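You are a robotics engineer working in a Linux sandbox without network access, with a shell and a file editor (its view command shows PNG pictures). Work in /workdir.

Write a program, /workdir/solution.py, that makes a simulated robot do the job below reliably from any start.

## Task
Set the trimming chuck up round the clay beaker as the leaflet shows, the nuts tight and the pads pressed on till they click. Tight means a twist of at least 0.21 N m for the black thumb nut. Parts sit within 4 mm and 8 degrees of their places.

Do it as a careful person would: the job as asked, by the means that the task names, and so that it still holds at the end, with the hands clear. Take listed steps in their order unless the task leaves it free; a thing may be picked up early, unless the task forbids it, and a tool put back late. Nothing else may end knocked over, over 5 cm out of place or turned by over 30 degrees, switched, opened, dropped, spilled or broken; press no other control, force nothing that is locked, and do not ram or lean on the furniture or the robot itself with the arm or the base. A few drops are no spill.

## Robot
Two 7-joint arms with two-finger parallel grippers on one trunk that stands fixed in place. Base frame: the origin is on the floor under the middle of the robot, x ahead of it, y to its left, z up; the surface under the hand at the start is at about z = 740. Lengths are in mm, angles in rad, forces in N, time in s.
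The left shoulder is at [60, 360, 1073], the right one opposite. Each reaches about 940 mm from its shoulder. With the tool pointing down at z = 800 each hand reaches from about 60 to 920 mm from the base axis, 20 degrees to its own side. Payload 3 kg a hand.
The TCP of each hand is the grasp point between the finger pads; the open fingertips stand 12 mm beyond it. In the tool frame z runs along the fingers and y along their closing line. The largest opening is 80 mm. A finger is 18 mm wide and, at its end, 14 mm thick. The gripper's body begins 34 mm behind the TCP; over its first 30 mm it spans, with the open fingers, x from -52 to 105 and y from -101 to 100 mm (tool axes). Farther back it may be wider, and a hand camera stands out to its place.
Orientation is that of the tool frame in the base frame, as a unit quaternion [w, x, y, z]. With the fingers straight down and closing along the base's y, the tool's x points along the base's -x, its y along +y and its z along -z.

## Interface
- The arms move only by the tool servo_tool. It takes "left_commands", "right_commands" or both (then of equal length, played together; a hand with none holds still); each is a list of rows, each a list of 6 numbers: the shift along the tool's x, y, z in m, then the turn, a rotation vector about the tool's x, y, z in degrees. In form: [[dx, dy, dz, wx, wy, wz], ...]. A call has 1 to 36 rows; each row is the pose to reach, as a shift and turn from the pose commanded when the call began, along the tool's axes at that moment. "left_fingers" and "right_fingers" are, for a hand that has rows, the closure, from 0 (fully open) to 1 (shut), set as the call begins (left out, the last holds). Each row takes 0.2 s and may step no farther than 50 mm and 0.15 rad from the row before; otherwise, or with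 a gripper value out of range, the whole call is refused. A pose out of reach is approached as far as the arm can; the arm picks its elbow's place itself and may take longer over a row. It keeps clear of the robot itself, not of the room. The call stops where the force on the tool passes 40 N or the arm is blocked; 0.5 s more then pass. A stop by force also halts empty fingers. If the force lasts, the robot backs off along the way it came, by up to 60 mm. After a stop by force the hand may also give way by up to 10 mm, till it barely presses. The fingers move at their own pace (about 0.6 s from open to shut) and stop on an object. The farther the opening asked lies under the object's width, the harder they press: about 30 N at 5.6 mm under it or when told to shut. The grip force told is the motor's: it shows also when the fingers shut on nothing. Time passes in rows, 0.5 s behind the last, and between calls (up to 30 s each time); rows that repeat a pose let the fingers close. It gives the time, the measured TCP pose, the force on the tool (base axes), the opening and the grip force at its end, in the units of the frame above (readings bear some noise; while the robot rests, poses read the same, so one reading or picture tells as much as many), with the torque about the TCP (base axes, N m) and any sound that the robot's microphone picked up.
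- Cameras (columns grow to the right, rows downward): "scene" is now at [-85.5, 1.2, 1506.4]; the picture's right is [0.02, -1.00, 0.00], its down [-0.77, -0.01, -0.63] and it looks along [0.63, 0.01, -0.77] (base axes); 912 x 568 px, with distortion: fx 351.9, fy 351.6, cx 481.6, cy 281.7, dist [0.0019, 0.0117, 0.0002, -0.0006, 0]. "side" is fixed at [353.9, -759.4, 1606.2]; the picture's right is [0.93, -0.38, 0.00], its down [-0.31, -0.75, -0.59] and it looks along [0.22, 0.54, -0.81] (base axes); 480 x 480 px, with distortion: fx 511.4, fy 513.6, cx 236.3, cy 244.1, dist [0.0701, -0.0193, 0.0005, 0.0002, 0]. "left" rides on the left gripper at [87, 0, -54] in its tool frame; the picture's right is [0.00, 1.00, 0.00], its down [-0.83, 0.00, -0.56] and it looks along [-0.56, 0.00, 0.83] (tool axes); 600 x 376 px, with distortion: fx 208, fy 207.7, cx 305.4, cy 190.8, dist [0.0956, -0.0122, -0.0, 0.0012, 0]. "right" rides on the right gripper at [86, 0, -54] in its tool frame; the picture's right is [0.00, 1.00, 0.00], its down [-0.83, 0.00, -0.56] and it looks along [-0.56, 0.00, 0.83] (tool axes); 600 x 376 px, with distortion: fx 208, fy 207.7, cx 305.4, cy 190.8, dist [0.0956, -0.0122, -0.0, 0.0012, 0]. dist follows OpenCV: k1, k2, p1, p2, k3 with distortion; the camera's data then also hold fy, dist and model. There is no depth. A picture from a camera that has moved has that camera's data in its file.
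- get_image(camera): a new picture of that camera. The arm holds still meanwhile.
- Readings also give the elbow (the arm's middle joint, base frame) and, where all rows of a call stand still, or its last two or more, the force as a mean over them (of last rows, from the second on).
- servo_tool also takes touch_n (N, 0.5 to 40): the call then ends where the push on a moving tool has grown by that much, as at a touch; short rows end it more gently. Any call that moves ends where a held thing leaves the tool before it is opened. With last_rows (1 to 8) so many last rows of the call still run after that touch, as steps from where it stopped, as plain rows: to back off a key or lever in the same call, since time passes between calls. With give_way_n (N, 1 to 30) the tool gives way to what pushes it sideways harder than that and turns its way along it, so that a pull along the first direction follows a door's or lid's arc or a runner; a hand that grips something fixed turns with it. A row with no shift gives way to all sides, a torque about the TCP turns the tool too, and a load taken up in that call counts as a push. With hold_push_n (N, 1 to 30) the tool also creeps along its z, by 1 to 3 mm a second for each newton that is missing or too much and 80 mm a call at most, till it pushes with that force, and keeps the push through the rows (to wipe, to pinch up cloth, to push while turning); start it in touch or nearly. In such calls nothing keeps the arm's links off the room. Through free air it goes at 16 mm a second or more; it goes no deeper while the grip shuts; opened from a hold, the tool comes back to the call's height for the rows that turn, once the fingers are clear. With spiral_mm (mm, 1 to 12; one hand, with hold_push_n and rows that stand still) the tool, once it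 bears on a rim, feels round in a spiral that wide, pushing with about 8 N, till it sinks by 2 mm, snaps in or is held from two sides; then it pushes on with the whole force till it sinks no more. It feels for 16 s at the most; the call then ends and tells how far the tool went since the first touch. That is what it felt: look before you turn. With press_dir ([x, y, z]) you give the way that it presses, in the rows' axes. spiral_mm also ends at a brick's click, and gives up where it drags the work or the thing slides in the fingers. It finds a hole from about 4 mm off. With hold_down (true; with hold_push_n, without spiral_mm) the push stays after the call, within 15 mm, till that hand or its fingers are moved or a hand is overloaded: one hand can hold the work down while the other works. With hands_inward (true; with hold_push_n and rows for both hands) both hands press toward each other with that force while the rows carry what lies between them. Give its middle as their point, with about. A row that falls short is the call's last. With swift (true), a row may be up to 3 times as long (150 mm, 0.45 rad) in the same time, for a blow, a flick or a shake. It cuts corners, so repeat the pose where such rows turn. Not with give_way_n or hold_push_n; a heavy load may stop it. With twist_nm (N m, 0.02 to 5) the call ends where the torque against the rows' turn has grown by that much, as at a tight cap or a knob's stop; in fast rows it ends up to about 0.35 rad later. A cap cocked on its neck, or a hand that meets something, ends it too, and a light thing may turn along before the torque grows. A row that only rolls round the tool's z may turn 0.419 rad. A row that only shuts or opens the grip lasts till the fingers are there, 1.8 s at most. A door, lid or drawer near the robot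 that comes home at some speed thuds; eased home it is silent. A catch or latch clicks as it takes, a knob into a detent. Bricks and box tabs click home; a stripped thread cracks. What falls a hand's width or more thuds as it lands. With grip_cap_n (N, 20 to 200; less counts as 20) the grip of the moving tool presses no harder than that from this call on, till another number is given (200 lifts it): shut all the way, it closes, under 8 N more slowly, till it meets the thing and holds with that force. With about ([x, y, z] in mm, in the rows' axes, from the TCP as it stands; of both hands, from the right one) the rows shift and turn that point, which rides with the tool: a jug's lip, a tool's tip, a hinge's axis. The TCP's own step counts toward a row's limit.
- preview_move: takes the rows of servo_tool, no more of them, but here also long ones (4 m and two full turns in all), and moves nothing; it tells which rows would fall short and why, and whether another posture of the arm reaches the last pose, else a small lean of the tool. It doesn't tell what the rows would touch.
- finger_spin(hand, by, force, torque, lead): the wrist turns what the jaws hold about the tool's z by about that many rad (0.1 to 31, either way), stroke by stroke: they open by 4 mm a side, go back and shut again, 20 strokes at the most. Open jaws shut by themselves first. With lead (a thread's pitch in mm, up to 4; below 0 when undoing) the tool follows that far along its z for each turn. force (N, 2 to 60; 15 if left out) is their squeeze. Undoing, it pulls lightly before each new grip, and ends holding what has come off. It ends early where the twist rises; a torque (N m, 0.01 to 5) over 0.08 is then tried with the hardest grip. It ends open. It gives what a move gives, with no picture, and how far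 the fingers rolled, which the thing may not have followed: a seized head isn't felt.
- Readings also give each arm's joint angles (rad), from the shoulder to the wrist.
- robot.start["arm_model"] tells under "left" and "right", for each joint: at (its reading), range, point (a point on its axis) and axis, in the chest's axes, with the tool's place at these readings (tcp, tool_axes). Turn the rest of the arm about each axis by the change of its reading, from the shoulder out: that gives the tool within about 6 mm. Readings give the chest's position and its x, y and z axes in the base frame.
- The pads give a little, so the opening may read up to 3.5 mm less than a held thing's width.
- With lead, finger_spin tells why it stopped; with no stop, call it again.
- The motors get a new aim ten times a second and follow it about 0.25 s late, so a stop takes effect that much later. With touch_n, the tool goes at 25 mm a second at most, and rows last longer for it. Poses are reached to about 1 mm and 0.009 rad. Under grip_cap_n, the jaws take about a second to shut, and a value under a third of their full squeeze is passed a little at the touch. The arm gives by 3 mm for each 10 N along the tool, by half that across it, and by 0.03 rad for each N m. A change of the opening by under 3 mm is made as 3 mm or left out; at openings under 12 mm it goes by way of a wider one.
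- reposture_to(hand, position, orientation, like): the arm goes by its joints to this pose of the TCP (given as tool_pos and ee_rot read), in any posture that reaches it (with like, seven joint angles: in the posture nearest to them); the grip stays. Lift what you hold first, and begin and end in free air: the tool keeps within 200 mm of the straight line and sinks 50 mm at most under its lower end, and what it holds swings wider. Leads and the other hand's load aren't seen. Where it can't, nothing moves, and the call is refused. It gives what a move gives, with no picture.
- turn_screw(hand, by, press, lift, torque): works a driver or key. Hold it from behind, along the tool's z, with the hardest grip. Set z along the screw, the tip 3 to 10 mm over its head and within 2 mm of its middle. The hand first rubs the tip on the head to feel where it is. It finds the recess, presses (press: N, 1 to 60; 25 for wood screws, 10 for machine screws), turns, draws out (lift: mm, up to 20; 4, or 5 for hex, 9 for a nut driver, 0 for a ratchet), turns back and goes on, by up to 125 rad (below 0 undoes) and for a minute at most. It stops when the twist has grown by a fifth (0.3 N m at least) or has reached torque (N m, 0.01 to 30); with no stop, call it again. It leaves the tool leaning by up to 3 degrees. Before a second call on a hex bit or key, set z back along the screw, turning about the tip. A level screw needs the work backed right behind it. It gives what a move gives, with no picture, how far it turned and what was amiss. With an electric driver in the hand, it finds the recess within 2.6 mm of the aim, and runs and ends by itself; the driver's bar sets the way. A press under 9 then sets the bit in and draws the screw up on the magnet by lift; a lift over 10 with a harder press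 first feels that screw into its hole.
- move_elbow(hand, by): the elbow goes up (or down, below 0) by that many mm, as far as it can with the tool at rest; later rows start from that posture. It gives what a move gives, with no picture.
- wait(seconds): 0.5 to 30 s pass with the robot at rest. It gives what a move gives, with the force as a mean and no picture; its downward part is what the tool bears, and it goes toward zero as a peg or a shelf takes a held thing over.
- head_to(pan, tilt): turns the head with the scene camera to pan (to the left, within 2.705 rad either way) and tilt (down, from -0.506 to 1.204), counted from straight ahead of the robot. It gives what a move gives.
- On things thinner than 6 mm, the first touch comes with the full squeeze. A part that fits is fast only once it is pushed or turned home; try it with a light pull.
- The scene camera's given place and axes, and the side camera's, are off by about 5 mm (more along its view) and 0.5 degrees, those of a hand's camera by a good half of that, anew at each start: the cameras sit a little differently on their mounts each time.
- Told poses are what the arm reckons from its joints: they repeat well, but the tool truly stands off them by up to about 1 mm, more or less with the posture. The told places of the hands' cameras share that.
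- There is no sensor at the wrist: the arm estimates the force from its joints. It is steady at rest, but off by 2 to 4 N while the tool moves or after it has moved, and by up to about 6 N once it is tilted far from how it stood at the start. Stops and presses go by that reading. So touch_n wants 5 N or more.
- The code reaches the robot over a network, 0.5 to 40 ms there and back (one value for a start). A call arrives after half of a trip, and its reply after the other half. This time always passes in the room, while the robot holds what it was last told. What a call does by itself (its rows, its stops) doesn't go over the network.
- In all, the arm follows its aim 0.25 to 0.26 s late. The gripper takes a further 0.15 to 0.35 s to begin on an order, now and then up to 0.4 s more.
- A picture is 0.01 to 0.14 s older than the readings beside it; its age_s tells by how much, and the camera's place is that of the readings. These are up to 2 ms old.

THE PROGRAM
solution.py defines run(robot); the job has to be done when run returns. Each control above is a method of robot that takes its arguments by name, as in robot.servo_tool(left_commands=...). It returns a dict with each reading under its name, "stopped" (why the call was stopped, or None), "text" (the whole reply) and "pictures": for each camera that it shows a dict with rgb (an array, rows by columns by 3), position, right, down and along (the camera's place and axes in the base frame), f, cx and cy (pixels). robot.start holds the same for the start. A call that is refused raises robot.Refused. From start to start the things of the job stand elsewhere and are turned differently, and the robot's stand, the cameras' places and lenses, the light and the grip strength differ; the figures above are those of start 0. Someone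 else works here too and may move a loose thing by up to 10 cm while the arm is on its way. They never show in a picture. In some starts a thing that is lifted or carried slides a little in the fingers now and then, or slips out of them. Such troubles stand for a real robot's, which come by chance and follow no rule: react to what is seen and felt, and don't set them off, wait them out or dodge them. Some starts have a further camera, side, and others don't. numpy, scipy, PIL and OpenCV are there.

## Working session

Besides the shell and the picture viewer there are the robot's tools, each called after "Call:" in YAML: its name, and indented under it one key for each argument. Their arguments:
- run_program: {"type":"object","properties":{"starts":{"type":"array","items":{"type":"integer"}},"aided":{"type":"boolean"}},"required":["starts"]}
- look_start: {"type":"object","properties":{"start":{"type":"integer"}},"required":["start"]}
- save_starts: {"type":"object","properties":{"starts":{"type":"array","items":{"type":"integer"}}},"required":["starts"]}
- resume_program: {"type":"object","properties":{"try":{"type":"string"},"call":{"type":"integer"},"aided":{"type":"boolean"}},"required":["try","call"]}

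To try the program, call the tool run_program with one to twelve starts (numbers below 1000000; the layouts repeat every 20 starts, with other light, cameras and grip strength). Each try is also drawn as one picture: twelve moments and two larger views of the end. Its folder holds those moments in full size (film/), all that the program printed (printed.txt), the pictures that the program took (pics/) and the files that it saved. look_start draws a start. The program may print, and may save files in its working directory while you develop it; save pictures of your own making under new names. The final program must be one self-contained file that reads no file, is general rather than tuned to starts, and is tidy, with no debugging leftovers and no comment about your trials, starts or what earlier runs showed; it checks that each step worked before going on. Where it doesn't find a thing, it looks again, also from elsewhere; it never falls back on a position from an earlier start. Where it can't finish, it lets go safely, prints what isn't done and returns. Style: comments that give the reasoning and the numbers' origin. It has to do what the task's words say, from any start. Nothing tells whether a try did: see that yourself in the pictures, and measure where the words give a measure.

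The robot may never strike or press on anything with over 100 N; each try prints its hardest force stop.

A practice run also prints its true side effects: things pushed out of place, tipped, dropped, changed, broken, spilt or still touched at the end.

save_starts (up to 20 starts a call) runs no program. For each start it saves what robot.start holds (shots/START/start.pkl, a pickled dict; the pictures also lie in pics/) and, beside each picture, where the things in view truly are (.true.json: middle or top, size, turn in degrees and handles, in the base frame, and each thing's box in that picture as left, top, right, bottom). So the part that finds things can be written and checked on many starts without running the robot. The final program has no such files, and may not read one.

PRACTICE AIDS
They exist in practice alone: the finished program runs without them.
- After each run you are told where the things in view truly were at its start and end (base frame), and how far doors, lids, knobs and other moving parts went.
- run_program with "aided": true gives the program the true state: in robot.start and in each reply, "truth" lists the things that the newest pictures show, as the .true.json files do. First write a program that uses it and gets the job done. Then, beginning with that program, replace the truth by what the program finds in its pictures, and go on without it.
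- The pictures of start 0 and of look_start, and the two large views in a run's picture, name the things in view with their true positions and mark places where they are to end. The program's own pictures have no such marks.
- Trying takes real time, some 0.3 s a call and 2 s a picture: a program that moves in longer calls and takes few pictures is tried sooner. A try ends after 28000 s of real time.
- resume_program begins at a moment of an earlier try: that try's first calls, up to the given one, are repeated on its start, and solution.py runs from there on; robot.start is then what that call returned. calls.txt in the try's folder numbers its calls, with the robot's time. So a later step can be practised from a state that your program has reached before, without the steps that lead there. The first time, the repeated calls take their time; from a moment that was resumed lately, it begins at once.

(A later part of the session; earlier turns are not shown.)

```bash
cd /workdir && sed -n 78,96p src/20_parts.py; cat src/40_arm.py
```

```text
               width=28, band=(0, 16), grips=(19,))

# The table and the kit's board, round the plate's middle, with the rack for the posts and the pegs for the washers.
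TABLE_LOW, TABLE_HIGH = np.array([-220, -675]), np.array([550, 675])
BOARD_LOW, BOARD_HIGH = np.array([-180, -370]), np.array([140, 370])
RACK_HOLES = [(90, y, 0) for y in (-190, -245, -300)]
PEGS = [(15, y, 0) for y in (-170, -220, -270)]
RACK = Shape(Block((70, -324, 0), (110, -166, 22)))
PEG = lathe((0, 0), (7, 0), (7, 12), (3.5, 12), (3.5, 19), (0, 19))
# The leaflet is an A3 card that leans back by 34 degrees; the block is a little larger and steeper.
LEAFLET = Shape(Block((0, -225, 0), (40, 225, 315), pose(rotation=turn(Y, 31))), spacing=50)


@functools.cache
def fingers(opening):
    """Both fingers in the tool frame: the pads, and the shanks that splay out behind them."""
    pieces = ((9, 0, 14, -7, 12), (10, 4, 22, -20, -7), (11, 10, 27, -36, -20))
    return Shape(*[Block((-x, side * (opening / 2 + inner), back), (x, side * (opening / 2 + outer), front))
                   for x, inner, outer, back, front in pieces for side in (1, -1)])


# ----------------------------------------------------------------------------
# The arms
# ----------------------------------------------------------------------------

DOWN = np.diag([-1.0, 1.0, -1.0])
FULL_OPENING = 80.0
HIGH = 1050.0  # over the leaflet, the tallest thing on the bench


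class Mishap(Exception):
    """A step did not work out; the job takes stock and tries again."""


class Stuck(Mishap):
    """The arm has run into the limits of its joints."""


def attitude(yaw, pitch=0.0):
    """Fingers down. At yaw 0 the camera is on the robot's side; pitch raises it, about the closing line."""
    return turn(Z, yaw) @ DOWN @ turn(Y, pitch)


class Arm:
    ROW_SHIFT, ROW_TURN = 40.0, 8.0  # a little under what servo_tool takes in a row

    def __init__(self, robot, side):
        self.robot, self.side, self.sign = robot, side, 1 if side == 'left' else -1
        model = {key: np.array(value, float) for key, value in robot.start['arm_model'][side].items()}
        self.model, self.model_tool = model, pose(model['tcp'], Rotation.from_matrix(model['tool_axes'].T).as_matrix())
        self.chest = pose(robot.start['chest position'], np.transpose(robot.start['chest axes']))
        self.shoulder = to_world(self.chest, model['point'][0])
        self.note(robot.start)
        self.told_mount = self.mount = inverse(self.tool) @ told_camera(robot.start['pictures'][side])
        self.white, self.heard = np.ones(3), []
        self.load = None  # the part in the fingers, with its pose in the tool frame

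    def note(self, reply):
        w, x, y, z = reply[self.side + '_ee_rot']
        self.tool = pose(reply[self.side + '_tool_pos'], Rotation.from_quat([x, y, z, w]).as_matrix())
        self.elbow, self.opening = np.array(reply[self.side + '_elbow']), reply[self.side + '_opening']
        self.joints = np.array(reply[self.side + '_joint angles'])

    def look(self):
        picture = self.robot.get_image(camera=self.side)['pictures'][self.side]
        # The camera's told place is steadier than the tool's, so the tool's is taken from it.
        self.tool = told_camera(picture) @ inverse(self.told_mount)
        return View(picture, self.tool, self.mount, self.opening, self.white)

    def held(self):
        return Body(self.load.shape, self.tool @ self.load.frame, self.load.kind)

    def skin(self, opening):
        """Points all over the hand and what it holds, in the tool frame."""
        load = [to_world(self.load.frame, self.load.shape.edges(coarse=True)[::2, :3])] if self.load else []
        return np.vstack([HAND_SKIN, finger_skin(round(opening)), *load])

    def chain(self, joints):
        """The tool's pose, and a point and the axis of each joint, at these joint angles."""
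        turns = Rotation.from_rotvec(self.model['axis'] * (joints - self.model['at'])[:, None]).as_matrix()
        frame, points, axes = self.chest, [], []
        for point, axis, rotation in zip(self.model['point'], self.model['axis'], turns):
            points.append(to_world(frame, point))
            axes.append(frame[:3, :3] @ axis)
            frame = frame @ pose(point - rotation @ point, rotation)
        return frame @ self.model_tool, np.array(points), np.array(axes)

    def easy_yaw(self, place):
        """The tool's yaw over this place with the wrist in the middle of its range."""
        return heading(place - self.shoulder) - 45 * self.sign

    def bearing(self, frame):
        """A tool pose's yaw, counted round the middle of the wrist's range, and its lean as a turn vector."""
        lean, middle = swing(-Z, frame[:3, 2]), self.easy_yaw(frame[:3, 3])
        return middle + (heading(-lean.T @ frame[:3, 0]) - middle + 180) % 360 - 180, turn_vector(lean)

    def posture(self, frame):
        """Joint angles for this tool pose with the elbow straight up, or None if it is out of easy reach."""
        azimuth = heading(frame[:3, 3] - self.shoulder)
        first, last = -self.sign * np.radians([azimuth, azimuth - self.bearing(frame)[0]])  # the arms are mirror images
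        joints = np.array([first, 0.5, 0, 1.8, 0, 0.9, last])
        cost = np.diag([100, 100, 4000, 100, 300, 100, 100])  # the joints that swing the elbow aside come last
        for _ in range(40):
            tool, points, axes = self.chain(joints)
            error = np.r_[frame[:3, 3] - tool[:3, 3], 200 * np.radians(turn_vector(frame[:3, :3] @ tool[:3, :3].T))]
            if np.linalg.norm(error) < 0.5:
                # The arm feels forces poorly near a straight elbow (0.47 rad), and a straight wrist (0) may flip over.
                clear = np.minimum(joints - self.model['range'][:, 0], self.model['range'][:, 1] - joints)
                return joints if clear.min() > 0.15 and joints[3] > 0.85 and joints[5] > 0.18 else None
            slopes = np.hstack([np.cross(axes, tool[:3, 3] - points), 200 * axes])
            step = np.linalg.solve(slopes @ slopes.T + cost, slopes @ error)
            joints += step / max(1, np.abs(step).max() / 0.5)
        return None

    def path(self, start, goal, row_shift=ROW_SHIFT):
        """Tool poses from start to goal that turn the way the wrist allows and keep away from the shoulder."""
        (yaw, lean), (end_yaw, end_lean) = self.bearing(start), self.bearing(goal)
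        way = goal[:3, 3] - start[:3, 3]
        count = int(max(np.linalg.norm(way) / row_shift,
                        (abs(end_yaw - yaw) + np.linalg.norm(end_lean - lean)) / self.ROW_TURN)) + 1
        nearest = min(400, *(np.linalg.norm((frame[:3, 3] - self.shoulder)[:2]) for frame in (start, goal)))
        poses = []
        for t in np.arange(1, count + 1) / count:
            out = start[:3, 3] + t * way - self.shoulder
            out[:2] *= max(1, nearest / np.linalg.norm(out[:2]))
            poses.append(pose(self.shoulder + out, turn(lean + t * (end_lean - lean)) @ attitude(yaw + t * (end_yaw - yaw))))
        longest = np.linalg.norm(np.diff([frame[:3, 3] for frame in [start, *poses]], axis=0), axis=1).max()
        return poses if longest < 1.1 * self.ROW_SHIFT else self.path(start, goal, 0.8 * row_shift)

    def play(self, poses, opening=None, **options):
        """One call of servo_tool through these poses. Gives why it was stopped, or None."""
        rows = [inverse(self.tool) @ frame for frame in poses]
        options[self.side + '_commands'] = [[*map(float, row[:3, 3] / 1000), *map(float, turn_vector(row[:3, :3]))]
                                            for row in rows]
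        if opening is not None:
            options[self.side + '_fingers'] = float(np.clip(1 - opening / FULL_OPENING, 0, 1))
        reply = self.robot.servo_tool(**options)
        self.note(reply)
        self.heard += [line for line in reply['text'].splitlines() if line.startswith('heard')]
        if self.load and 'left the tool' in (reply['stopped'] or ''):
            self.note(self.robot.wait(seconds=1.5))  # if so, the fingers shut meanwhile
        if self.load and self.opening < self.load.kind.width / 2:
            name, self.load = self.load.kind.name, None
            raise Mishap(f'the {name} slipped out of the fingers')
        return reply['stopped']

    def move(self, goal, opening=None, row_shift=ROW_SHIFT, **options):
        for _ in range(6):
            poses = self.path(self.tool, goal, row_shift)
            # A call's whole turn stays well under half a turn, where turn vectors flip.
            count = 36 if np.linalg.norm(turn_vector(goal[:3, :3] @ self.tool[:3, :3].T)) < 20 else 18
            if stopped := self.play(poses[:count], opening, **options):
                raise Mishap(stopped)
            miss = strain_of(self.tool, goal, np.zeros(3))
            if np.linalg.norm(miss[:3]) < 5 and np.linalg.norm(miss[3:]) < 3:
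                return
        raise Stuck('the arm did not get there')

    def trim(self, goal):
        """Long moves end up to a millimetre off. A short one from there is good to 0.3 mm."""
        self.play(self.path(self.tool, goal) + [goal])

    def grip(self, opening, **options):
        self.play([self.tool], opening, **options)

    def press(self, direction, force, seconds, **options):
        """Feels its way on, at 16 mm a second through free air, till it pushes with that force."""
        self.play([self.tool] * min(36, int(5 * seconds)), hold_push_n=force,
                  press_dir=[*map(float, direction @ self.tool[:3, :3])], **options)

    def lift(self, height):
        """Straight up, gently. Rows count from the commanded pose, which after a push lies under the tool."""
        end = self.tool[2, 3] + height
        for _ in range(3):
            if end - self.tool[2, 3] > 4:
                if stopped := self.play(self.path(self.tool, shifted(self.tool, (end - self.tool[2, 3]) * Z), 6)):
                    raise Mishap(stopped)

    def raise_elbow(self):
        """The elbow wanders in long moves, while the plans count on it being up."""
        joints = self.posture(self.tool)
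        if joints is not None and self.chain(joints)[1][3, 2] - self.elbow[2] > 15:
            self.note(self.robot.move_elbow(hand=self.side, by=200))

    def unwind(self, goal):
        """Goes by the joints to the usual posture over the goal. The tool may sink 50 mm on that way, so it starts high."""
        here, raised = self.tool @ inverse(self.chain(self.joints)[0]), []
        for lift in np.arange(0, 0.6, 0.03):  # by the shoulder alone, which a wrist at its limits can't hinder
            raised.append(here @ self.chain(self.joints - lift * np.eye(7)[1])[0])
            if raised[-1][2, 3] > HIGH:
                break
        self.play(raised)
        goal = shifted(goal, max(HIGH - goal[2, 3], 0) * Z)
        x, y, z, w = Rotation.from_matrix(goal[:3, :3]).as_quat()
        like = {} if (joints := self.posture(goal)) is None else {'like': joints.tolist()}
        self.note(self.robot.reposture_to(hand=self.side, position=goal[:3, 3].tolist(), orientation=[w, x, y, z], **like))
```

```bash
cd /workdir && cat src/50_finding.py src/70_looking.py
```

```text
# ----------------------------------------------------------------------------
# Finding things
# ----------------------------------------------------------------------------

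CELL = 3.0
SURE = 0.52  # a part in plain view scores 0.6 to 0.9; wood grain, shadows and wrong poses stay under 0.5


def level_grid(low, high, height):
    x, y = np.meshgrid(np.arange(low[0], high[0], CELL), np.arange(low[1], high[1], CELL), indexing='ij')
    return np.stack([x, y, np.full_like(x, height)], -1)


def level_map(grid, views, images, masks):
    """The mean over the views of what their images show at a level grid, and how many views see each cell."""
    total = weight = 0
    for view, image, mask in zip(views, images, masks):
        uv = view.project(grid)
        seen = view.contains(uv) & (sample(mask, uv) == 0)
        total, weight = total + seen * sample(image, uv), weight + seen
    return total / np.maximum(weight, 1), weight


def spots(values, seen, inner, outer, strictness=1.0):
    """How far the values in an inner ring round each cell exceed those in an outer one (pairs of radii)."""
    size = int(outer[1] / CELL)
    radii = CELL * np.hypot(*np.mgrid[-size:size + 1, -size:size + 1])
    means = []
    for start, end in (inner, outer):
        kernel = (radii >= start) & (radii <= end)
        kernel, weight = (kernel / kernel.sum()).astype(np.float32), (seen > 0).astype(np.float32)
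        means.append(cv2.filter2D(weight * values.astype(np.float32), -1, kernel)
                     / np.maximum(cv2.filter2D(weight, -1, kernel), 0.5))
    return means[0] - strictness * means[1]


def peaks(grid, values, apart, least):
    """The grid's places with the highest values, highest first."""
    values = values.copy()
    while values.max() > least:
        place = grid[np.unravel_index(values.argmax(), values.shape)]
        yield place
        values[np.linalg.norm(grid - place, axis=-1) < apart] = least


def find_plate(views, low, high):
    """The plate is a disc that gives more blue light than the wood round it. Gives how well it fits, and it."""
    grid = level_grid(np.subtract(low, 160), np.add(high, 160), PLATE_TOP)
    blues = [np.log(view.rgb[..., 2] + np.float32(6)) for view in views]
    values, seen = level_map(grid, views, [blue - np.median(blue) for blue in blues],
                             [view.cover(view.screens, 3) for view in views])
    inside = ((grid[..., :2] >= low) & (grid[..., :2] <= high)).all(-1)
    found = []
    for place in itertools.islice(peaks(grid, inside * spots(values, seen, (100, 119), (121, 140)), 40, 0.02), 3):
        plate = fit(Body(PLATE, pose(place)), views, springs((9, 9, 0.01), 0.01), reaches=(7, 5, 3), coarse=True)
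        turns = [Body(PLATE, plate.frame @ pose(rotation=turn(Z, yaw))) for yaw in range(-60, 60, 3)]
        plate = max(turns, key=lambda body: agreement(body, views, coarse=True, slack=2))
        plate = fit(plate, views, springs((5, 5, 0.01), (0.01, 0.01, 3)), reaches=(3, 2), coarse=True)
        found.append((agreement(plate, views, coarse=True, slack=2), plate))
    return max(found, key=lambda pair: pair[0], default=(0, None))


def white_of(view, plate):
    """The colour of the bare plate in this camera, as gains of red, green and blue."""
    points = to_world(plate.frame, level_grid((-70, -70), (70, 70), 0))
    colour = np.median(sample(view.rgb, view.project(points)).reshape(-1, 3), 0)
    return colour / colour[1]


def largest_patch(mask):
    labels, count = ndimage.label(ndimage.binary_opening(mask, iterations=3))
    return labels == 1 + np.bincount(labels.ravel(), minlength=2)[1:].argmax()


class Bench:
    """What is known of the things on the bench."""

    def __init__(self, plate):
        self.plate, self.loose, self.fitted = plate, [], []
        self.board = pose((*plate.frame[:2, 3], BOARD_TOP), turn(Z, heading(plate.frame[:3, 0])))
        self.floors = [Body(Shape(Block((-2000, -2000, 0), (2000, 2000, TABLE_TOP))), np.eye(4)),
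                       Body(Shape(Block((*BOARD_LOW, -12), (*BOARD_HIGH, 0))), self.board)]
        self.holders = [Body(RACK, self.board)] + [Body(PEG, self.board @ pose(at)) for at in PEGS]
        self.bystanders = []

    def things(self, *without):
        """All that can hide a part."""
        return [body for body in [self.plate, *self.holders, *self.loose, *self.fitted] if body not in without]

    def obstacles(self, *without):
        return self.floors + self.bystanders + self.things(*without)

    def missing(self, kind):
        return kind.count - sum(body.kind is kind for body in self.loose + self.fitted)

    def move_plate(self, frame):
        """The plate lies loose, and what is fitted goes with it."""
        for body in self.fitted:
            body.frame = frame @ inverse(self.plate.frame) @ body.frame
        self.plate.frame = frame

    def note_bystanders(self, scene):
        """Finds the cloth and the leaflet in the scene camera's view."""
        middle = self.board[:2, 3]
        grid = level_grid(middle + (-200, -600), middle + (350, 750), TABLE_TOP + 2)
        uv = scene.project(grid)
        cloth = largest_patch(sample(scene.likeness('orange'), uv) > 0.5)
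        if cloth.sum() * CELL ** 2 > 100 ** 2:
            self.bystanders.append(Body(Shape(Heap(grid, cloth, slope=0.7)), np.eye(4)))
        # The leaflet's foot is the near border of the large white or grey patch behind the board.
        paper = np.maximum(sample(scene.likeness('grey'), uv), sample(scene.likeness('white'), uv)) > 0.5
        paper = largest_patch(paper & (grid[..., 0] > middle[0] + BOARD_HIGH[0]) & (np.abs(grid[..., 1] - middle[1]) < 550))
        columns = np.flatnonzero(paper.any(0))
        foot = pose(to_world(self.board, (BOARD_HIGH[0] + 10, -240, TABLE_TOP - BOARD_TOP)))
        if len(columns) * CELL > 300:
            x, y, _ = grid[paper.argmax(0)[columns], columns].T
            slope, intercept = stats.siegelslopes(x, y)
            along = y[np.abs(slope * y + intercept - x) < 8]
            centre = (along.min() + along.max()) / 2
            foot = pose((slope * centre + intercept, centre, TABLE_TOP), turn(Z, -np.degrees(np.arctan(slope))))
        self.bystanders.append(Body(LEAFLET, foot))

    def is_open(self, points):
        """Whether the points lie over the table, but not by or under the leaflet."""
        xy = to_local(self.board, points)[..., :2]
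        behind, aside, _ = np.moveaxis(to_local(self.bystanders[-1].frame, points), -1, 0)
        return ((xy > TABLE_LOW + 6) & (xy < TABLE_HIGH - 6)).all(-1) & ((behind < -10) | (np.abs(aside) > 240))

    def ground(self, points):
        """The height of the plate, a peg's shoulder, the board or the table under the points."""
        xy = to_local(self.board, points)[..., :2]
        on_plate = np.linalg.norm(to_local(self.plate.frame, points)[..., :2], axis=-1) < 120
        on_peg = np.any([np.linalg.norm(xy - at[:2], axis=-1) < 7 for at in PEGS], 0)
        on_board = ((xy > BOARD_LOW) & (xy < BOARD_HIGH)).all(-1)
        return np.select([on_plate, on_peg, on_board], [PLATE_TOP + SEAT, BOARD_TOP + 12, BOARD_TOP], TABLE_TOP)

    def gap(self, body):
        """How far the body floats over the ground."""
        points = to_world(body.frame, body.shape.edges(coarse=True)[:, :3])
        return np.min(points[:, 2] - self.ground(points))

    def rested(self, kind, place, rotation):
        """A part turned so, with its middle over the place, on the ground."""
        body = Body(kind.shape, pose(place - rotation @ kind.shape.middle, rotation), kind)
        body.frame[2, 3] -= self.gap(body)
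        return body

    def guesses(self, kind, place):
        """The ways in which a part may rest here: upright, tilted over the board's edge, lying or upside down."""
        around = place + 0.8 * kind.shape.radius * np.array([X, Y, -X, -Y])
        drop = (self.ground(around).max() - self.ground(around)) @ unit(around - place)
        tilts = [turn(unit(np.cross(Z, drop)), tilt) for tilt in (0, 12, 24)] if np.linalg.norm(drop) > 1 else [np.eye(3)]
        if kind is JAW:
            rotations = [tilt @ turn(Z, yaw) for tilt in tilts + [turn(X, 0)] for yaw in range(0, 180, 10)]
            rotations += [turn(Z, yaw) @ turn(X, 90) for yaw in range(0, 180, 10)]
        else:
            sideways = {NUT: (65, 90), MAT: (), WASHER: (), CONE: (105,)}.get(kind, (90,))
            rotations = tilts + [turn(Z, yaw) @ turn(Y, tilt) for tilt in sideways for yaw in range(0, 360, 15)]
            rotations += [] if kind.reversible else [turn(Y, 180)]
        return [self.rested(kind, place, rotation) for rotation in rotations]


def reversed_pose(body, axis):
    """The body turned by half a turn about one of its axes, through its middle."""
    flip = turn(axis, 180)
    return Body(body.shape, body.frame @ pose(body.shape.middle - flip @ body.shape.middle, flip), body.kind)


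@functools.lru_cache(8)
def background(bench, view):
    """The floor and the leaflet, which are as grey as some of the parts."""
    return ~bench.is_open(view.on_level(TABLE_TOP)) | view.cover(bench.bystanders[-1:])


class Search:
    """The search for one kind of part in some views, among other things that are known."""

    def __init__(self, bench, kind, views, others):
        self.bench, self.kind, self.views, self.others = bench, kind, views, others
        # Known things are blanked out, except that a part of another colour shows up on the plate.
        blanked = [body for body in others if body is not bench.plate or kind.colour in ('grey', 'white')]
        self.masks = {view: view.cover(blanked + view.screens, 1) | background(bench, view) for view in views}

    def places(self, low, high):
        """Patches of the kind's colour and about its size."""
        shape, colour = self.kind.shape, self.kind.colour
        grid = level_grid(low, high, 0)
        grid[..., 2] = np.maximum(self.bench.ground(grid), BOARD_TOP - 6) + min(shape.high[2], self.kind.width) / 2
        values, seen = level_map(grid, self.views, [view.likeness(colour) for view in self.views], self.masks.values())
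        scores = spots(values, seen, (0, self.kind.width / 2), (shape.radius, shape.radius + 12), 1.5)
        return (place for place in peaks(grid, scores, shape.radius, 0.08)
                if all(body.distance(place[None])[0] > 0 for body in self.bench.bystanders))

    def patches(self, body, view):
        """In a window round the body: the pixels of its outline, and those of its colour in or near that."""
        inside = view.cover([body])
        x, y, width, height = cv2.boundingRect(inside)
        rim = 2 + min(width, height) // 4
        window = np.s_[max(y - rim, 0):y + height + rim, max(x - rim, 0):x + width + rim]
        free, near = 1 - self.masks[view][window], cv2.dilate(inside[window], np.ones((2 * rim + 1,) * 2))
        return np.float32(inside[window] * free), view.likeness(self.kind.colour)[window] * free * near

    def overlap(self, body, views):
        """Intersection over union of the two patches."""
        patches = [self.patches(body, view) for view in views]
        return sum(np.sum(a * b) for a, b in patches) / (sum(np.sum(np.maximum(a, b)) for a, b in patches) + 20)

    def centred(self, body, views):
        """The body, slid over the ground till the middles of the two patches meet."""
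        for _ in range(6):
            rows, offsets = [1e-3 * np.eye(2)], [np.zeros(2)]
            for view in views:
                moments = [cv2.moments(patch) for patch in self.patches(body, view)]
                if min(m['m00'] for m in moments) > 10:
                    outline, colour = (np.array([m['m10'], m['m01']]) / m['m00'] for m in moments)
                    rows.append(np.transpose(view.project(body.middle + [X, Y]) - view.project(body.middle)))
                    offsets.append(colour - outline)
            step = np.linalg.lstsq(np.vstack(rows), np.concatenate(offsets), rcond=None)[0]
            body = self.bench.rested(self.kind, body.middle + (*step, 0), body.frame[:3, :3])
            if np.linalg.norm(step) < 1:
                break
        return body

    def score(self, body, views):
        """Edges and colour count alike. A part is unlikely to float, to sink into the ground or to stand on its head."""
        doubt = 0.15 * ramp(abs(self.bench.gap(body)), 1.5, 8) + 0.08 * (body.axis[2] < -0.7)
        doubt += not self.bench.is_open(body.middle)
        return (agreement(body, views, self.others, coarse=True) + self.overlap(body, views)) / 2 - doubt

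    def best_views(self, place, count=3):
        def worth(view):
            uv = view.project(place + self.kind.shape.radius * np.array([X, Y, -X, -Y, 0 * Z]))
            return np.mean(view.contains(uv) & (sample(self.masks[view], uv) == 0)) / np.linalg.norm(view.eye - place)
        return [view for view in sorted(self.views, key=worth, reverse=True)[:count] if worth(view) > 0]

    def refined(self, body, views, reaches=(4, 3, 2, 1.3)):
        return fit(body, views, springs((5, 5, 1.5), 8), self.others, reaches, coarse=True)

    def part_at(self, place, also=()):
        """How well the part's likeliest pose near the place fits, and the part in that pose."""
        views = self.best_views(place)
        for _ in range(2):
            guesses = sorted(self.bench.guesses(self.kind, place), key=lambda body: -self.overlap(body, views))
            upright = next(body for body in guesses if body.axis[2] > 0.99)
            guesses = [self.centred(body, views) for body in dict.fromkeys([upright, *guesses[:5]])]
            place = max(guesses, key=lambda body: self.overlap(body, views)).middle
        best = max([self.refined(body, views) for body in [*also, *guesses]], key=lambda body: self.score(body, views))
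        if self.kind is JAW or not self.kind.reversible and abs(best.axis[2]) < 0.7:
            bodies = [best, self.refined(reversed_pose(best, Z if self.kind is JAW else X), views, (2, 1.3))]
            best = max(bodies, key=lambda body: self.score(body, views))
        return self.score(best, views), best

    def part_within(self, low, high, ruled_out=()):
        """The same for the likeliest part in a stretch of the bench."""
        best = 0, None
        places = (place for place in self.places(low, high) if all(np.linalg.norm(place - at) > 20 for at in ruled_out))
        for place in itertools.islice(places, 5):
            best = max(best, self.part_at(place), key=lambda pair: pair[0])
            if best[0] > SURE + 0.1:
                break
        return best

    def measured(self, body):
        """The part, fitted finely. If it stands about upright with its middle borne, it stands quite upright."""
        views, ground = self.best_views(body.middle), self.bench.ground(body.middle + 3 * np.array([X, Y, -X, -Y]))
        if body.axis[2] < 0 and self.kind.reversible:
            body = reversed_pose(body, X)
        free = fit(body, views, springs((2, 2, 1), 4), self.others, reaches=(1.5, 1))
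        if angle(free.axis, Z) < 10 and np.ptp(ground) == 0 and abs(free.frame[2, 3] - ground[0]) < 4:
            level = Body(body.shape, pose((*free.frame[:2, 3], ground[0]), swing(free.axis, Z) @ free.frame[:3, :3]), self.kind)
            return fit(level, views, springs((2, 2, 0.1), (0.05, 0.05, 3)), self.others, reaches=(1.5, 1, 1))
        return free


# ----------------------------------------------------------------------------
# Getting about and keeping track of things
# ----------------------------------------------------------------------------

class Unfinished(Exception):
    """The job can't be carried on."""


class Lookout:
    SEARCH_ORDER = JAW, PAD, SPINNER, MAT, CONE, BEAKER, NUT, POST, WASHER  # the plainest colours first
    OVER_ALL = BOARD_TOP + BEAKER.shape.high[2] + 12  # above whatever may stand on the bench unseen

    def __init__(self, robot):
        self.robot, self.arms, self.bench = robot, [Arm(robot, side) for side in ('left', 'right')], None

    def park(self, arm):
        """Beside the work and over the leaflet's height, out of the way of the other arm and the head's camera."""
        place = np.array([380, 580 * arm.sign, HIGH])
        if np.linalg.norm(arm.tool[:3, 3] - place) > 20:
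            self.fly(arm, pose(place, DOWN))

    def travel(self, arm, goal, opening=None):
        for other in self.arms:
            if other is not arm:
                self.park(other)
        self.fly(arm, goal, opening)

    def fly(self, arm, goal, opening=None):
        """Straight up, across and straight down; across as low as leaves 18 mm of room and an easy posture all the way."""
        skin, obstacles = arm.skin(max(arm.opening, opening or 0)), self.bench.obstacles() if self.bench else []
        floor = self.OVER_ALL if np.linalg.norm((goal - arm.tool)[:2, 3]) > 70 else 0

        def clear(tool):
            points = to_world(tool, skin)
            return points[:, 2].min() > floor and clearance(points, obstacles, 19) > 18

        for height in np.arange(min(arm.tool[2, 3], goal[2, 3], 1000), HIGH, 10):
            start, end = (shifted(tool, max(height - tool[2, 3], 0) * Z) for tool in (arm.tool, goal))
            way = [start, *arm.path(start, end, 20)]
            if clear(end) and all(map(clear, way)) and all(arm.posture(tool) is not None for tool in way[::3]):
                break
        try:
            if start[2, 3] > arm.tool[2, 3] + 1:
                arm.move(start, row_shift=25)
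            arm.move(end, opening)
            arm.raise_elbow()
            flipped = arm.joints[5] < 0
        except Stuck:
            flipped = True
        if flipped:
            arm.unwind(end)
            arm.move(end, opening, row_shift=20)
        if end[2, 3] > goal[2, 3] + 1:
            arm.move(goal, row_shift=20)  # slow enough that a knock from above stays far under 100 N

    def look_from(self, arm, tool, opening=FULL_OPENING):
        self.travel(arm, tool, opening)
        arm.play([arm.tool] * 2)  # a picture is a little older than its pose, so the arm comes to rest first
        return arm.look()

    def get_bearings(self):
        """Finds the plate and what stands round the board, and learns how each hand's camera sits."""
        for arm in self.arms:
            self.park(arm)
        for pan, tilt in ((0, 0.885), (0.25, 0.8), (-0.25, 0.97)):
            self.robot.head_to(pan=pan, tilt=tilt)
            scene = View(self.robot.get_image(camera='scene')['pictures']['scene'])
            score, rough = find_plate([scene], (400, -250), (850, 250))
            if score > 0.5:
                break
        else:
            raise Unfinished('the chuck plate is not to be seen')
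        scene.white, self.bench = white_of(scene, rough), Bench(rough)
        self.bench.note_bystanders(scene)
        for arm in self.arms:
            plate = self.calibrate(arm)
        scene.frame, self.bench = shifted(scene.frame, plate.middle - rough.middle), Bench(plate)
        self.bench.note_bystanders(scene)
        self.bench.loose += [Body(POST.shape, self.bench.board @ pose(at), POST) for at in RACK_HOLES]
        self.bench.loose += [Body(WASHER.shape, self.bench.board @ pose(at + 12 * Z), WASHER) for at in PEGS]
        self.take_stock(unchecked=list(self.bench.loose))

    def calibrate(self, arm):
        middle = self.bench.plate.frame[:2, 3]
        for height, more in ((890, 0), (910, 25), (890, -25)):
            views = [self.look_from(arm, pose((*middle + (x, y * arm.sign), height), attitude(yaw * arm.sign + more)), opening)
                     for x, y, yaw, opening in ((0, 20, 0, 80), (-10, -10, -70, 40), (-10, 0, 40, 8))]
            _, plate = find_plate(views, middle - 40, middle + 40)
            if plate:
                mount, plate = calibrate(views, arm.told_mount, plate)
                if agreement(plate, views) > 0.35:
                    arm.mount, arm.white = mount, white_of(views[0], plate)
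                    return plate
        raise Unfinished(f'the {arm.side} camera does not show the chuck plate clearly')

    def survey(self, shift):
        """Views of the whole bench, nearly straight down from 290 mm."""
        views = []
        for arm in sorted(self.arms, key=lambda arm: arm.tool[2, 3]):
            for x, y in ((-140, 120), (-10, 300), (-140, 380)):
                eye = to_world(self.bench.board, np.add((x, y * arm.sign, 1030 - BOARD_TOP), shift))
                tool = pose(eye, attitude(0, 20)) @ pose(-arm.mount[:3, 3])
                if arm.posture(tool) is not None:
                    views.append(self.look_from(arm, tool))
        return views

    def take_stock(self, unchecked=()):
        """Searches for the parts whose places aren't known, from other viewpoints each time, and looks at each closely."""
        bench, unchecked, ruled_out = self.bench, list(unchecked), collections.defaultdict(list)
        low, high = bench.board[:2, 3] + (-225, -520), bench.board[:2, 3] + (200, 560)
        for shift, enough in (((0, 0, 0), 0.43), ((70, -70, 0), 0.43), ((30, 80, 20), 0.39), ((110, 10, 0), 0.35)):
            wanted = [kind for kind in self.SEARCH_ORDER for _ in range(bench.missing(kind))]
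            if not wanted:
                return
            views = self.survey(shift)
            for kind in wanted:
                score, part = Search(bench, kind, views, bench.things()).part_within(low, high, ruled_out[kind])
                if score > 0.25:
                    bench.loose.append(part)
                    unchecked.append(part)
            while unchecked:
                busy = min(self.arms, key=lambda arm: arm.tool[2, 3])
                part = min(unchecked, key=lambda body: np.linalg.norm(body.middle - busy.tool[:3, 3]))
                unchecked.remove(part)
                if self.inspect(part, enough) < 0.3:
                    ruled_out[part.kind].append(part.middle)

    def inspect(self, part, enough=0.4):
        """Measures a loose part in two close views, and forgets it if they don't bear it out. Gives its score."""
        views = [self.look_from(arm, tool) for arm, tool in plan_looks(self.bench, self.arms, part)]
        search = Search(self.bench, part.kind, views, self.bench.things(part))
        score, seen = search.part_at(part.middle, also=[part])
        if score > enough:
            part.frame = search.measured(seen).frame
        else:
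            self.bench.loose.remove(part)
        return score
```

```bash
cd /workdir && cat src/80_job.py
```

```text
# ----------------------------------------------------------------------------
# The job
# ----------------------------------------------------------------------------

class Place:
    """Where a part goes: its pose on a host, and how far over that its foot first meets something."""

    def __init__(self, kind, host, local, depth):
        self.kind, self.host, self.local, self.depth = kind, host, local, depth

    @property
    def frame(self):
        """The part comes straight down to the mouth, even where the host leans a little."""
        mouth = to_world(self.host.frame, self.local[:3, 3] + self.depth * Z)
        return pose(mouth - self.depth * Z, turn(Z, heading(self.host.frame[:3, 0])) @ self.local[:3, :3])


THREAD_PITCH, THREAD_LENGTH = 1.25, 7.0  # a nut drops over the stud's tip, and is then screwed down this far
TWIST_PER_DEGREE = 1 / np.degrees(0.03)  # N m for each degree by which the wrist gives way
# How far the play in its seat lets a fitted part shift (mm) and turn (degrees), about the base axes.
PLAY = {JAW: ((1, 1, 0.2), (0.2, 0.2, 1.5)), POST: ((1.5, 1.5, 0.3), (2, 2, 0.1)), PAD: ((2, 2, 1), (2, 2, 0.1)),
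        BEAKER: ((1.5, 1.5, 0.5), (1, 1, 0.1)), SPINNER: ((1.5, 1.5, 0.7), (1, 1, 0.1))}
SNUG = (0.7, 0.7, 1), (1.5, 1.5, 0.1)


def centred_hold(tool, part):
    """The part's pose in the tool frame once the pads have squared it to themselves and pushed it to the middle."""
    local = inverse(tool) @ part.frame
    across = local[:3, 1] if part.kind is JAW else unit(Y - local[:3, 2] * local[1, 2])
    local = pose(rotation=swing(across * np.sign(across[1]), Y)) @ local
    return shifted(local, -local[1, 3] * Y)


class Job(Lookout):

    def set_up_chuck(self):
        """The leaflet's steps 2 to 10. Heights count from the plate: mat 12, jaw 18, washer 4, beaker 82 to its recess."""
        self.get_bearings()
        plate = self.bench.plate
        # The far station leaves the least choice of grips, so it gets the first choice of parts.
        stations = sorted(STATIONS, key=lambda station: -(plate.frame @ station)[0, 0])

        def on_pin(kind, height, depth=None):
            return Place(kind, plate, pose((SEAT + height) * Z), depth or PIN_HEIGHT - SEAT - height)

        def on_studs(kind, height, hole=0.0):
            return [Place(kind, plate, station @ pose((STUD_CIRCLE - hole, 0, SEAT + height)), STUD_HEIGHT - SEAT - height)
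                    for station in stations]

        self.fit_part(on_pin(MAT, 0))
        self.fit_part(on_pin(CONE, 12))
        jaws = [self.fit_part(place) for place in on_studs(JAW, 0, JAW_STUD_HOLE)]
        for place in on_studs(WASHER, 18):
            self.fit_part(place)
        for place in on_studs(NUT, 22 + THREAD_LENGTH):
            self.persist(self.tighten, self.fit_part(place), place)
        posts = [self.fit_part(Place(POST, jaw, pose(JAW_POST_HOLE * X), 18)) for jaw in jaws]
        for post in posts:
            self.persist(self.click_home, self.fit_part(Place(PAD, post, pose(55 * Z), 15)))
        beaker = self.fit_part(on_pin(BEAKER, 12, depth=68))  # the pads' tops are the first that it could meet
        self.fit_part(Place(SPINNER, beaker, pose(82 * Z), 6))

    def persist(self, step, *arguments):
        """Repeats a step till it gives a result. After a mishap the hands are emptied and lost parts are sought."""
        troubled = False
        for _ in range(10):
            try:
                if troubled:
                    self.empty_hands()
                    self.take_stock()
                    troubled = False
                if result := step(*arguments):
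                    return result
            except Mishap as mishap:
                print(f'Trying again: {mishap}.')
                troubled = True
        raise Unfinished(f'ten tries failed with the {arguments[0].kind.name}')

    def fit_part(self, place):
        return self.persist(self.move_toward, place)

    def move_toward(self, place):
        """One move with a part: to the place, which gives the fitted part, or one that makes that possible."""
        bench, kind = self.bench, place.kind
        parts = [body for body in bench.loose if body.kind is kind]
        if not parts:
            self.take_stock()
            parts = [body for body in bench.loose if body.kind is kind]
        if not parts:
            raise Unfinished(f'no {kind.name} is to be found')
        plans = [plan for part in parts if (plan := plan_fitting(bench, self.arms, part, place.frame))]
        if plans:
            plan = min(plans, key=lambda plan: plan.cost)
            spin = inverse(place.frame) @ plan.frame
            self.take(plan)
            self.put(plan.arm, place, spin)
            return self.confirm(plan.arm, place)
        plan = next(plans_to_prepare(bench, self.arms, parts, place.frame), None)
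        if plan is None:
            raise Unfinished(f'the {kind.name} can not be gripped where it lies')
        self.take(plan)
        self.lay_down(plan)
        return None

    def take(self, plan):
        """Picks a part up, after a last look at whether it is still there."""
        arm, part, kind = plan.arm, plan.part, plan.part.kind
        back = unit(Z - plan.pick[:3, 1] * plan.pick[2, 1])  # upward between the pads
        top = max(to_world(part.frame, points)[:, 2].max() for points in part.shape.hulls)
        above = (top + 24 - plan.pick[2, 3]) * back
        view, others = self.look_from(arm, shifted(plan.pick, above), plan.opening), self.bench.things(part)
        seen = fit(part, [view], springs((1.5, 1.5, 0.3), (0.7, 0.7, 2)), others)
        expected = Body(part.shape, part.frame)
        if Search(self.bench, kind, [view], others).score(seen, [view]) < 0.42:
            self.inspect(part)
            if part not in self.bench.loose or np.linalg.norm(part.middle - expected.middle) > 2.5:
                raise Mishap(f'the {kind.name} is not where it was')
            seen = part
            self.travel(arm, shifted(plan.pick, above), plan.opening)
        pick, part.frame = seen.frame @ inverse(expected.frame) @ plan.pick, seen.frame

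        arm.trim(shifted(pick, above - 6 * back))
        touched = arm.play(arm.path(arm.tool, pick, 5), touch_n=9)
        arrived = np.linalg.norm((arm.tool - pick)[:3, 3]) < 3
        if arrived:
            if not touched:
                arm.trim(pick)
            arm.grip(0, grip_cap_n=20 if kind is BEAKER else 200)  # the beaker is of unfired clay
        # The opening reads up to 3.5 mm under the width of what is held.
        if not arrived or not -4.5 < arm.opening - kind.width < 2:
            arm.grip(plan.opening)
            arm.lift(above[2])
            self.inspect(part)
            raise Mishap(f'the fingers did not get round the {kind.name}')
        self.bench.loose.remove(part)
        arm.load = Body(part.shape, centred_hold(arm.tool, part), kind)
        for either in self.arms:
            either.heard.clear()
        arm.lift(26)

    def look_at_chuck(self, arm, *more):
        """A picture in which the plate, and the fitted parts named, are measured anew."""
        bench, view = self.bench, arm.look()
        screens = bench.things(bench.plate) + ([arm.held()] if arm.load else [])
        stiffness = springs((2, 2, 0.5), (0.1, 0.1, 1))
        plate = fit(bench.plate, [view], stiffness, screens)
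        if agreement(plate, [view], screens) < 0.3:
            far = fit(bench.plate, [view], springs((10, 10, 0.5), (0.1, 0.1, 5)), screens, reaches=(14, 9, 6, 4, 3, 2, 1.3, 1))
            plate = max(plate, far, key=lambda body: agreement(body, [view], screens))
        bench.move_plate(plate.frame)
        for body in more:
            if body in bench.fitted:
                others = [other for other in screens + [bench.plate] if other is not body]
                body.frame = fit(body, [view], springs(*PLAY.get(body.kind, SNUG)), others).frame
        return view

    def measure_hold(self, arm, view):
        """The part may have slid down or swung between the pads, but it can't have moved across them."""
        held, across = arm.held(), view.tool[:3, 1]
        if held.kind is PAD:  # the rubber gives in the grip
            held.shape = Shape(Squashed(*PAD.shape.solids, arm.load.frame[1, :3], min(arm.opening / PAD.width, 1)))
        down = unit(across * across[2] - Z)
        stiffness = springs((0.8, 0.5, 1.2), (0.5, 2, 0.5), np.column_stack([np.cross(across, down), across, down]))
        best = fit(held, [view], stiffness)
        starts = [Body(held.shape, moved(held.frame, np.r_[slide * down, swung * across], view.tool[:3, 3]), held.kind)
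                  for slide in np.arange(0, 13, 2) for swung in (-18, -12, -6, 0, 6, 12, 18)]
        starts.sort(key=lambda body: -agreement(body, [view], coarse=True, slack=1.5))
        rival = max((fit(body, [view], stiffness, reaches=(2, 1.3, 1)) for body in starts[:6]),
                    key=lambda body: agreement(body, [view]))
        if agreement(rival, [view]) > agreement(best, [view]) + 0.07:
            best = rival
        arm.load.frame = inverse(view.tool) @ best.frame

    def put(self, arm, place, spin=np.eye(4)):
        """Brings the held part down to the place and lets it go."""
        kind = arm.load.kind

        def goal(height):
            return shifted(place.frame @ spin @ inverse(arm.load.frame), height * Z)

        def left():
            return arm.tool[2, 3] - goal(0)[2, 3]

        self.travel(arm, goal(place.depth + 16))
        # The fingertips may land first; from up to 7 mm the part then drops home by itself.
        home = min(7.5, max(place.depth / 2, 3))
        for _ in range(3):
            for _ in range(3):
                arm.play([arm.tool])
                self.measure_hold(arm, self.look_at_chuck(arm, place.host))
                if np.linalg.norm(strain_of(arm.tool, goal(place.depth + 4), np.zeros(3))) < 2.5:
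                    break
                arm.move(goal(place.depth + 4), row_shift=6)
            arm.trim(goal(place.depth + 3))
            before = np.inf
            while before - 2 > left() > 1:  # the pace of a press varies, so it goes on while it makes way
                before = left()
                arm.press(-Z, 7, before / 10 + 1.5)
            if left() > home and place.depth:
                arm.press(-Z, 8, 7, spiral_mm=3)
            if left() < home:
                break
            arm.lift(max(place.depth + 8 - left(), 5))
        else:
            raise Mishap(f'the {kind.name} does not go home')
        arm.load = None
        arm.grip(kind.width + RELEASE)
        arm.lift(30)

    def confirm(self, arm, place):
        """Looks whether the part that was just let go sits in its place, and gives it if so."""
        kind = place.kind
        arm.play([arm.tool] * 2, min(kind.width + 25, FULL_OPENING))
        view, others = self.look_at_chuck(arm), self.bench.things()
        stiffness = springs(*PLAY.get(kind, SNUG))
        bodies = [fit(Body(kind.shape, shifted(place.frame, height * Z), kind), [view], stiffness, others)
                  for height in np.arange(0, place.depth + 4, 3.5)]
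        scores = [agreement(body, [view], others) - 0.08 * (index > 0) for index, body in enumerate(bodies)]
        part = bodies[np.argmax(scores)]
        if max(scores) < 0.22:
            raise Mishap(f'the {kind.name} is not to be seen in its place')
        if part.frame[2, 3] > place.frame[2, 3] + 3:
            self.bench.loose.append(part)
            raise Mishap(f'the {kind.name} is stuck on the way')
        self.bench.fitted.append(part)
        return part

    def lay_down(self, plan):
        part = Body(plan.part.shape, plan.frame, plan.part.kind)
        self.put(plan.arm, Place(part.kind, Body(None, np.eye(4)), plan.frame, 0))
        self.bench.loose.append(part)
        self.inspect(part)

    def empty_hands(self):
        for arm in self.arms:
            if arm.load:
                part = arm.held()
                plan = next(plans_to_lay_down(self.bench, arm, part, arm.tool, arm.opening, [np.eye(3), turn(Y, 90)],
                                              free_spots(self.bench, part, ())), None)
                if plan is None:
                    raise Unfinished(f'there is no room to put the {part.kind.name} down')
                self.lay_down(plan)

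    def tighten(self, nut, place):
        """Screws the nut down stroke by stroke, till the wrist's give shows that it is tight."""
        def foot():
            return shifted(place.frame, -THREAD_LENGTH * Z)[:3, 3]

        strokes = plan_strokes(self.bench, self.arms, nut, foot())
        if strokes is None:
            raise Unfinished('no hand can turn the thumb nut')
        arm, pitch, first, last = strokes
        opened = NUT.width + 10

        def grip_at(yaw, sunk=0.0):
            return nut_grip(foot() - sunk * Z, yaw, pitch)

        def yaw_now():
            return first + (heading(arm.tool[:3, 1]) - 90 - first + 260) % 360 - 260

        def let_go():
            """Opens, goes back to the stroke's beginning, and gives the twist that the wrist sprang back from."""
            loaded = yaw_now()
            arm.grip(opened)
            sprung = loaded - yaw_now()
            arm.play([grip_at(yaw) for yaw in np.linspace(yaw_now(), first, int(abs(first - yaw_now()) / 8) + 2)[1:]])
            return sprung * TWIST_PER_DEGREE

        def take_hold():
            arm.trim(grip_at(first))
            arm.grip(0, grip_cap_n=200)
            if not -4.5 < arm.opening - NUT.width < 2:
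                arm.grip(opened)
                raise Mishap('the fingers missed the thumb nut')

        self.travel(arm, grip_at(first, -30), opened)
        arm.play([arm.tool])
        self.look_at_chuck(arm)
        arm.move(grip_at(first), row_shift=5, touch_n=9)
        turned, whole = 0, 360 * THREAD_LENGTH / THREAD_PITCH
        while turned < 2 * whole:
            take_hold()
            yaws = np.arange(first - 8, last - 1, -8)
            # Half a millimetre of push helps the thread to catch.
            stopped = arm.play([grip_at(yaw, 0.5 + THREAD_PITCH * (first - yaw) / 360) for yaw in yaws], twist_nm=0.3)
            turned += first - yaw_now()
            let_go()
            if stopped or turned > 1.1 * whole:
                take_hold()
                lags = [0.0]
                while lags[-1] - min(lags) < 0.65 and yaw_now() > max(last, first - 60):
                    before = yaw_now()
                    arm.play([pose(arm.tool[:3, 3], turn(Z, -3) @ arm.tool[:3, :3])] * 2)
                    lags.append(lags[-1] + 3 - (before - yaw_now()))
                turned += first - yaw_now()
                if let_go() > 0.28:
                    break
        else:
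            arm.lift(30)
            raise Mishap('the thumb nut does not get tight')
        arm.lift(30)
        arm.play([arm.tool] * 2, 60)
        view, others = self.look_at_chuck(arm), self.bench.things(nut)
        bodies = [fit(Body(NUT.shape, pose(foot() + height * Z), NUT), [view], springs(*SNUG), others) for height in (0, 3, 6)]
        nut.frame = max(bodies, key=lambda body: agreement(body, [view], others)).frame
        if nut.frame[2, 3] > foot()[2] + 2.5:
            raise Mishap('the thumb nut is stiff before it is down')
        return True

    def click_home(self, pad):
        """Presses the pad down with shut fingertips, harder and harder till it clicks. That may take 25 N."""
        def clicked():
            return any('snap' in sound or 'click' in sound for arm in self.arms for sound in arm.heard)

        if not clicked():
            arm, tool = plan_push(self.bench, self.arms, to_world(pad.frame, PAD.shape.high[2] * Z))
            self.travel(arm, shifted(tool, 20 * Z), 0)
            arm.move(shifted(tool, 4 * Z), row_shift=6)
            arm.trim(shifted(tool, 2 * Z))
            for force in (14, 20, 25, 30, 30):
                if not clicked():
                    arm.press(-Z, force, 3)
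            arm.lift(25)
        if not clicked():
            raise Mishap('the pad has not clicked')
        return True

    def finish(self):
        self.empty_hands()
        for arm in self.arms:
            self.park(arm)


def run(robot):
    job = Job(robot)
    try:
        job.set_up_chuck()
        print('The chuck is set up.')
    except (Unfinished, Mishap, robot.Refused) as reason:
        fitted = collections.Counter(body.kind.name for body in job.bench.fitted) if job.bench else {}
        print(f'Not finished: {reason}. Fitted so far: {dict(fitted)}.')
    try:
        job.finish()
    except (Unfinished, Mishap, robot.Refused) as reason:
        print(f'The hands could not be cleared: {reason}.')
```

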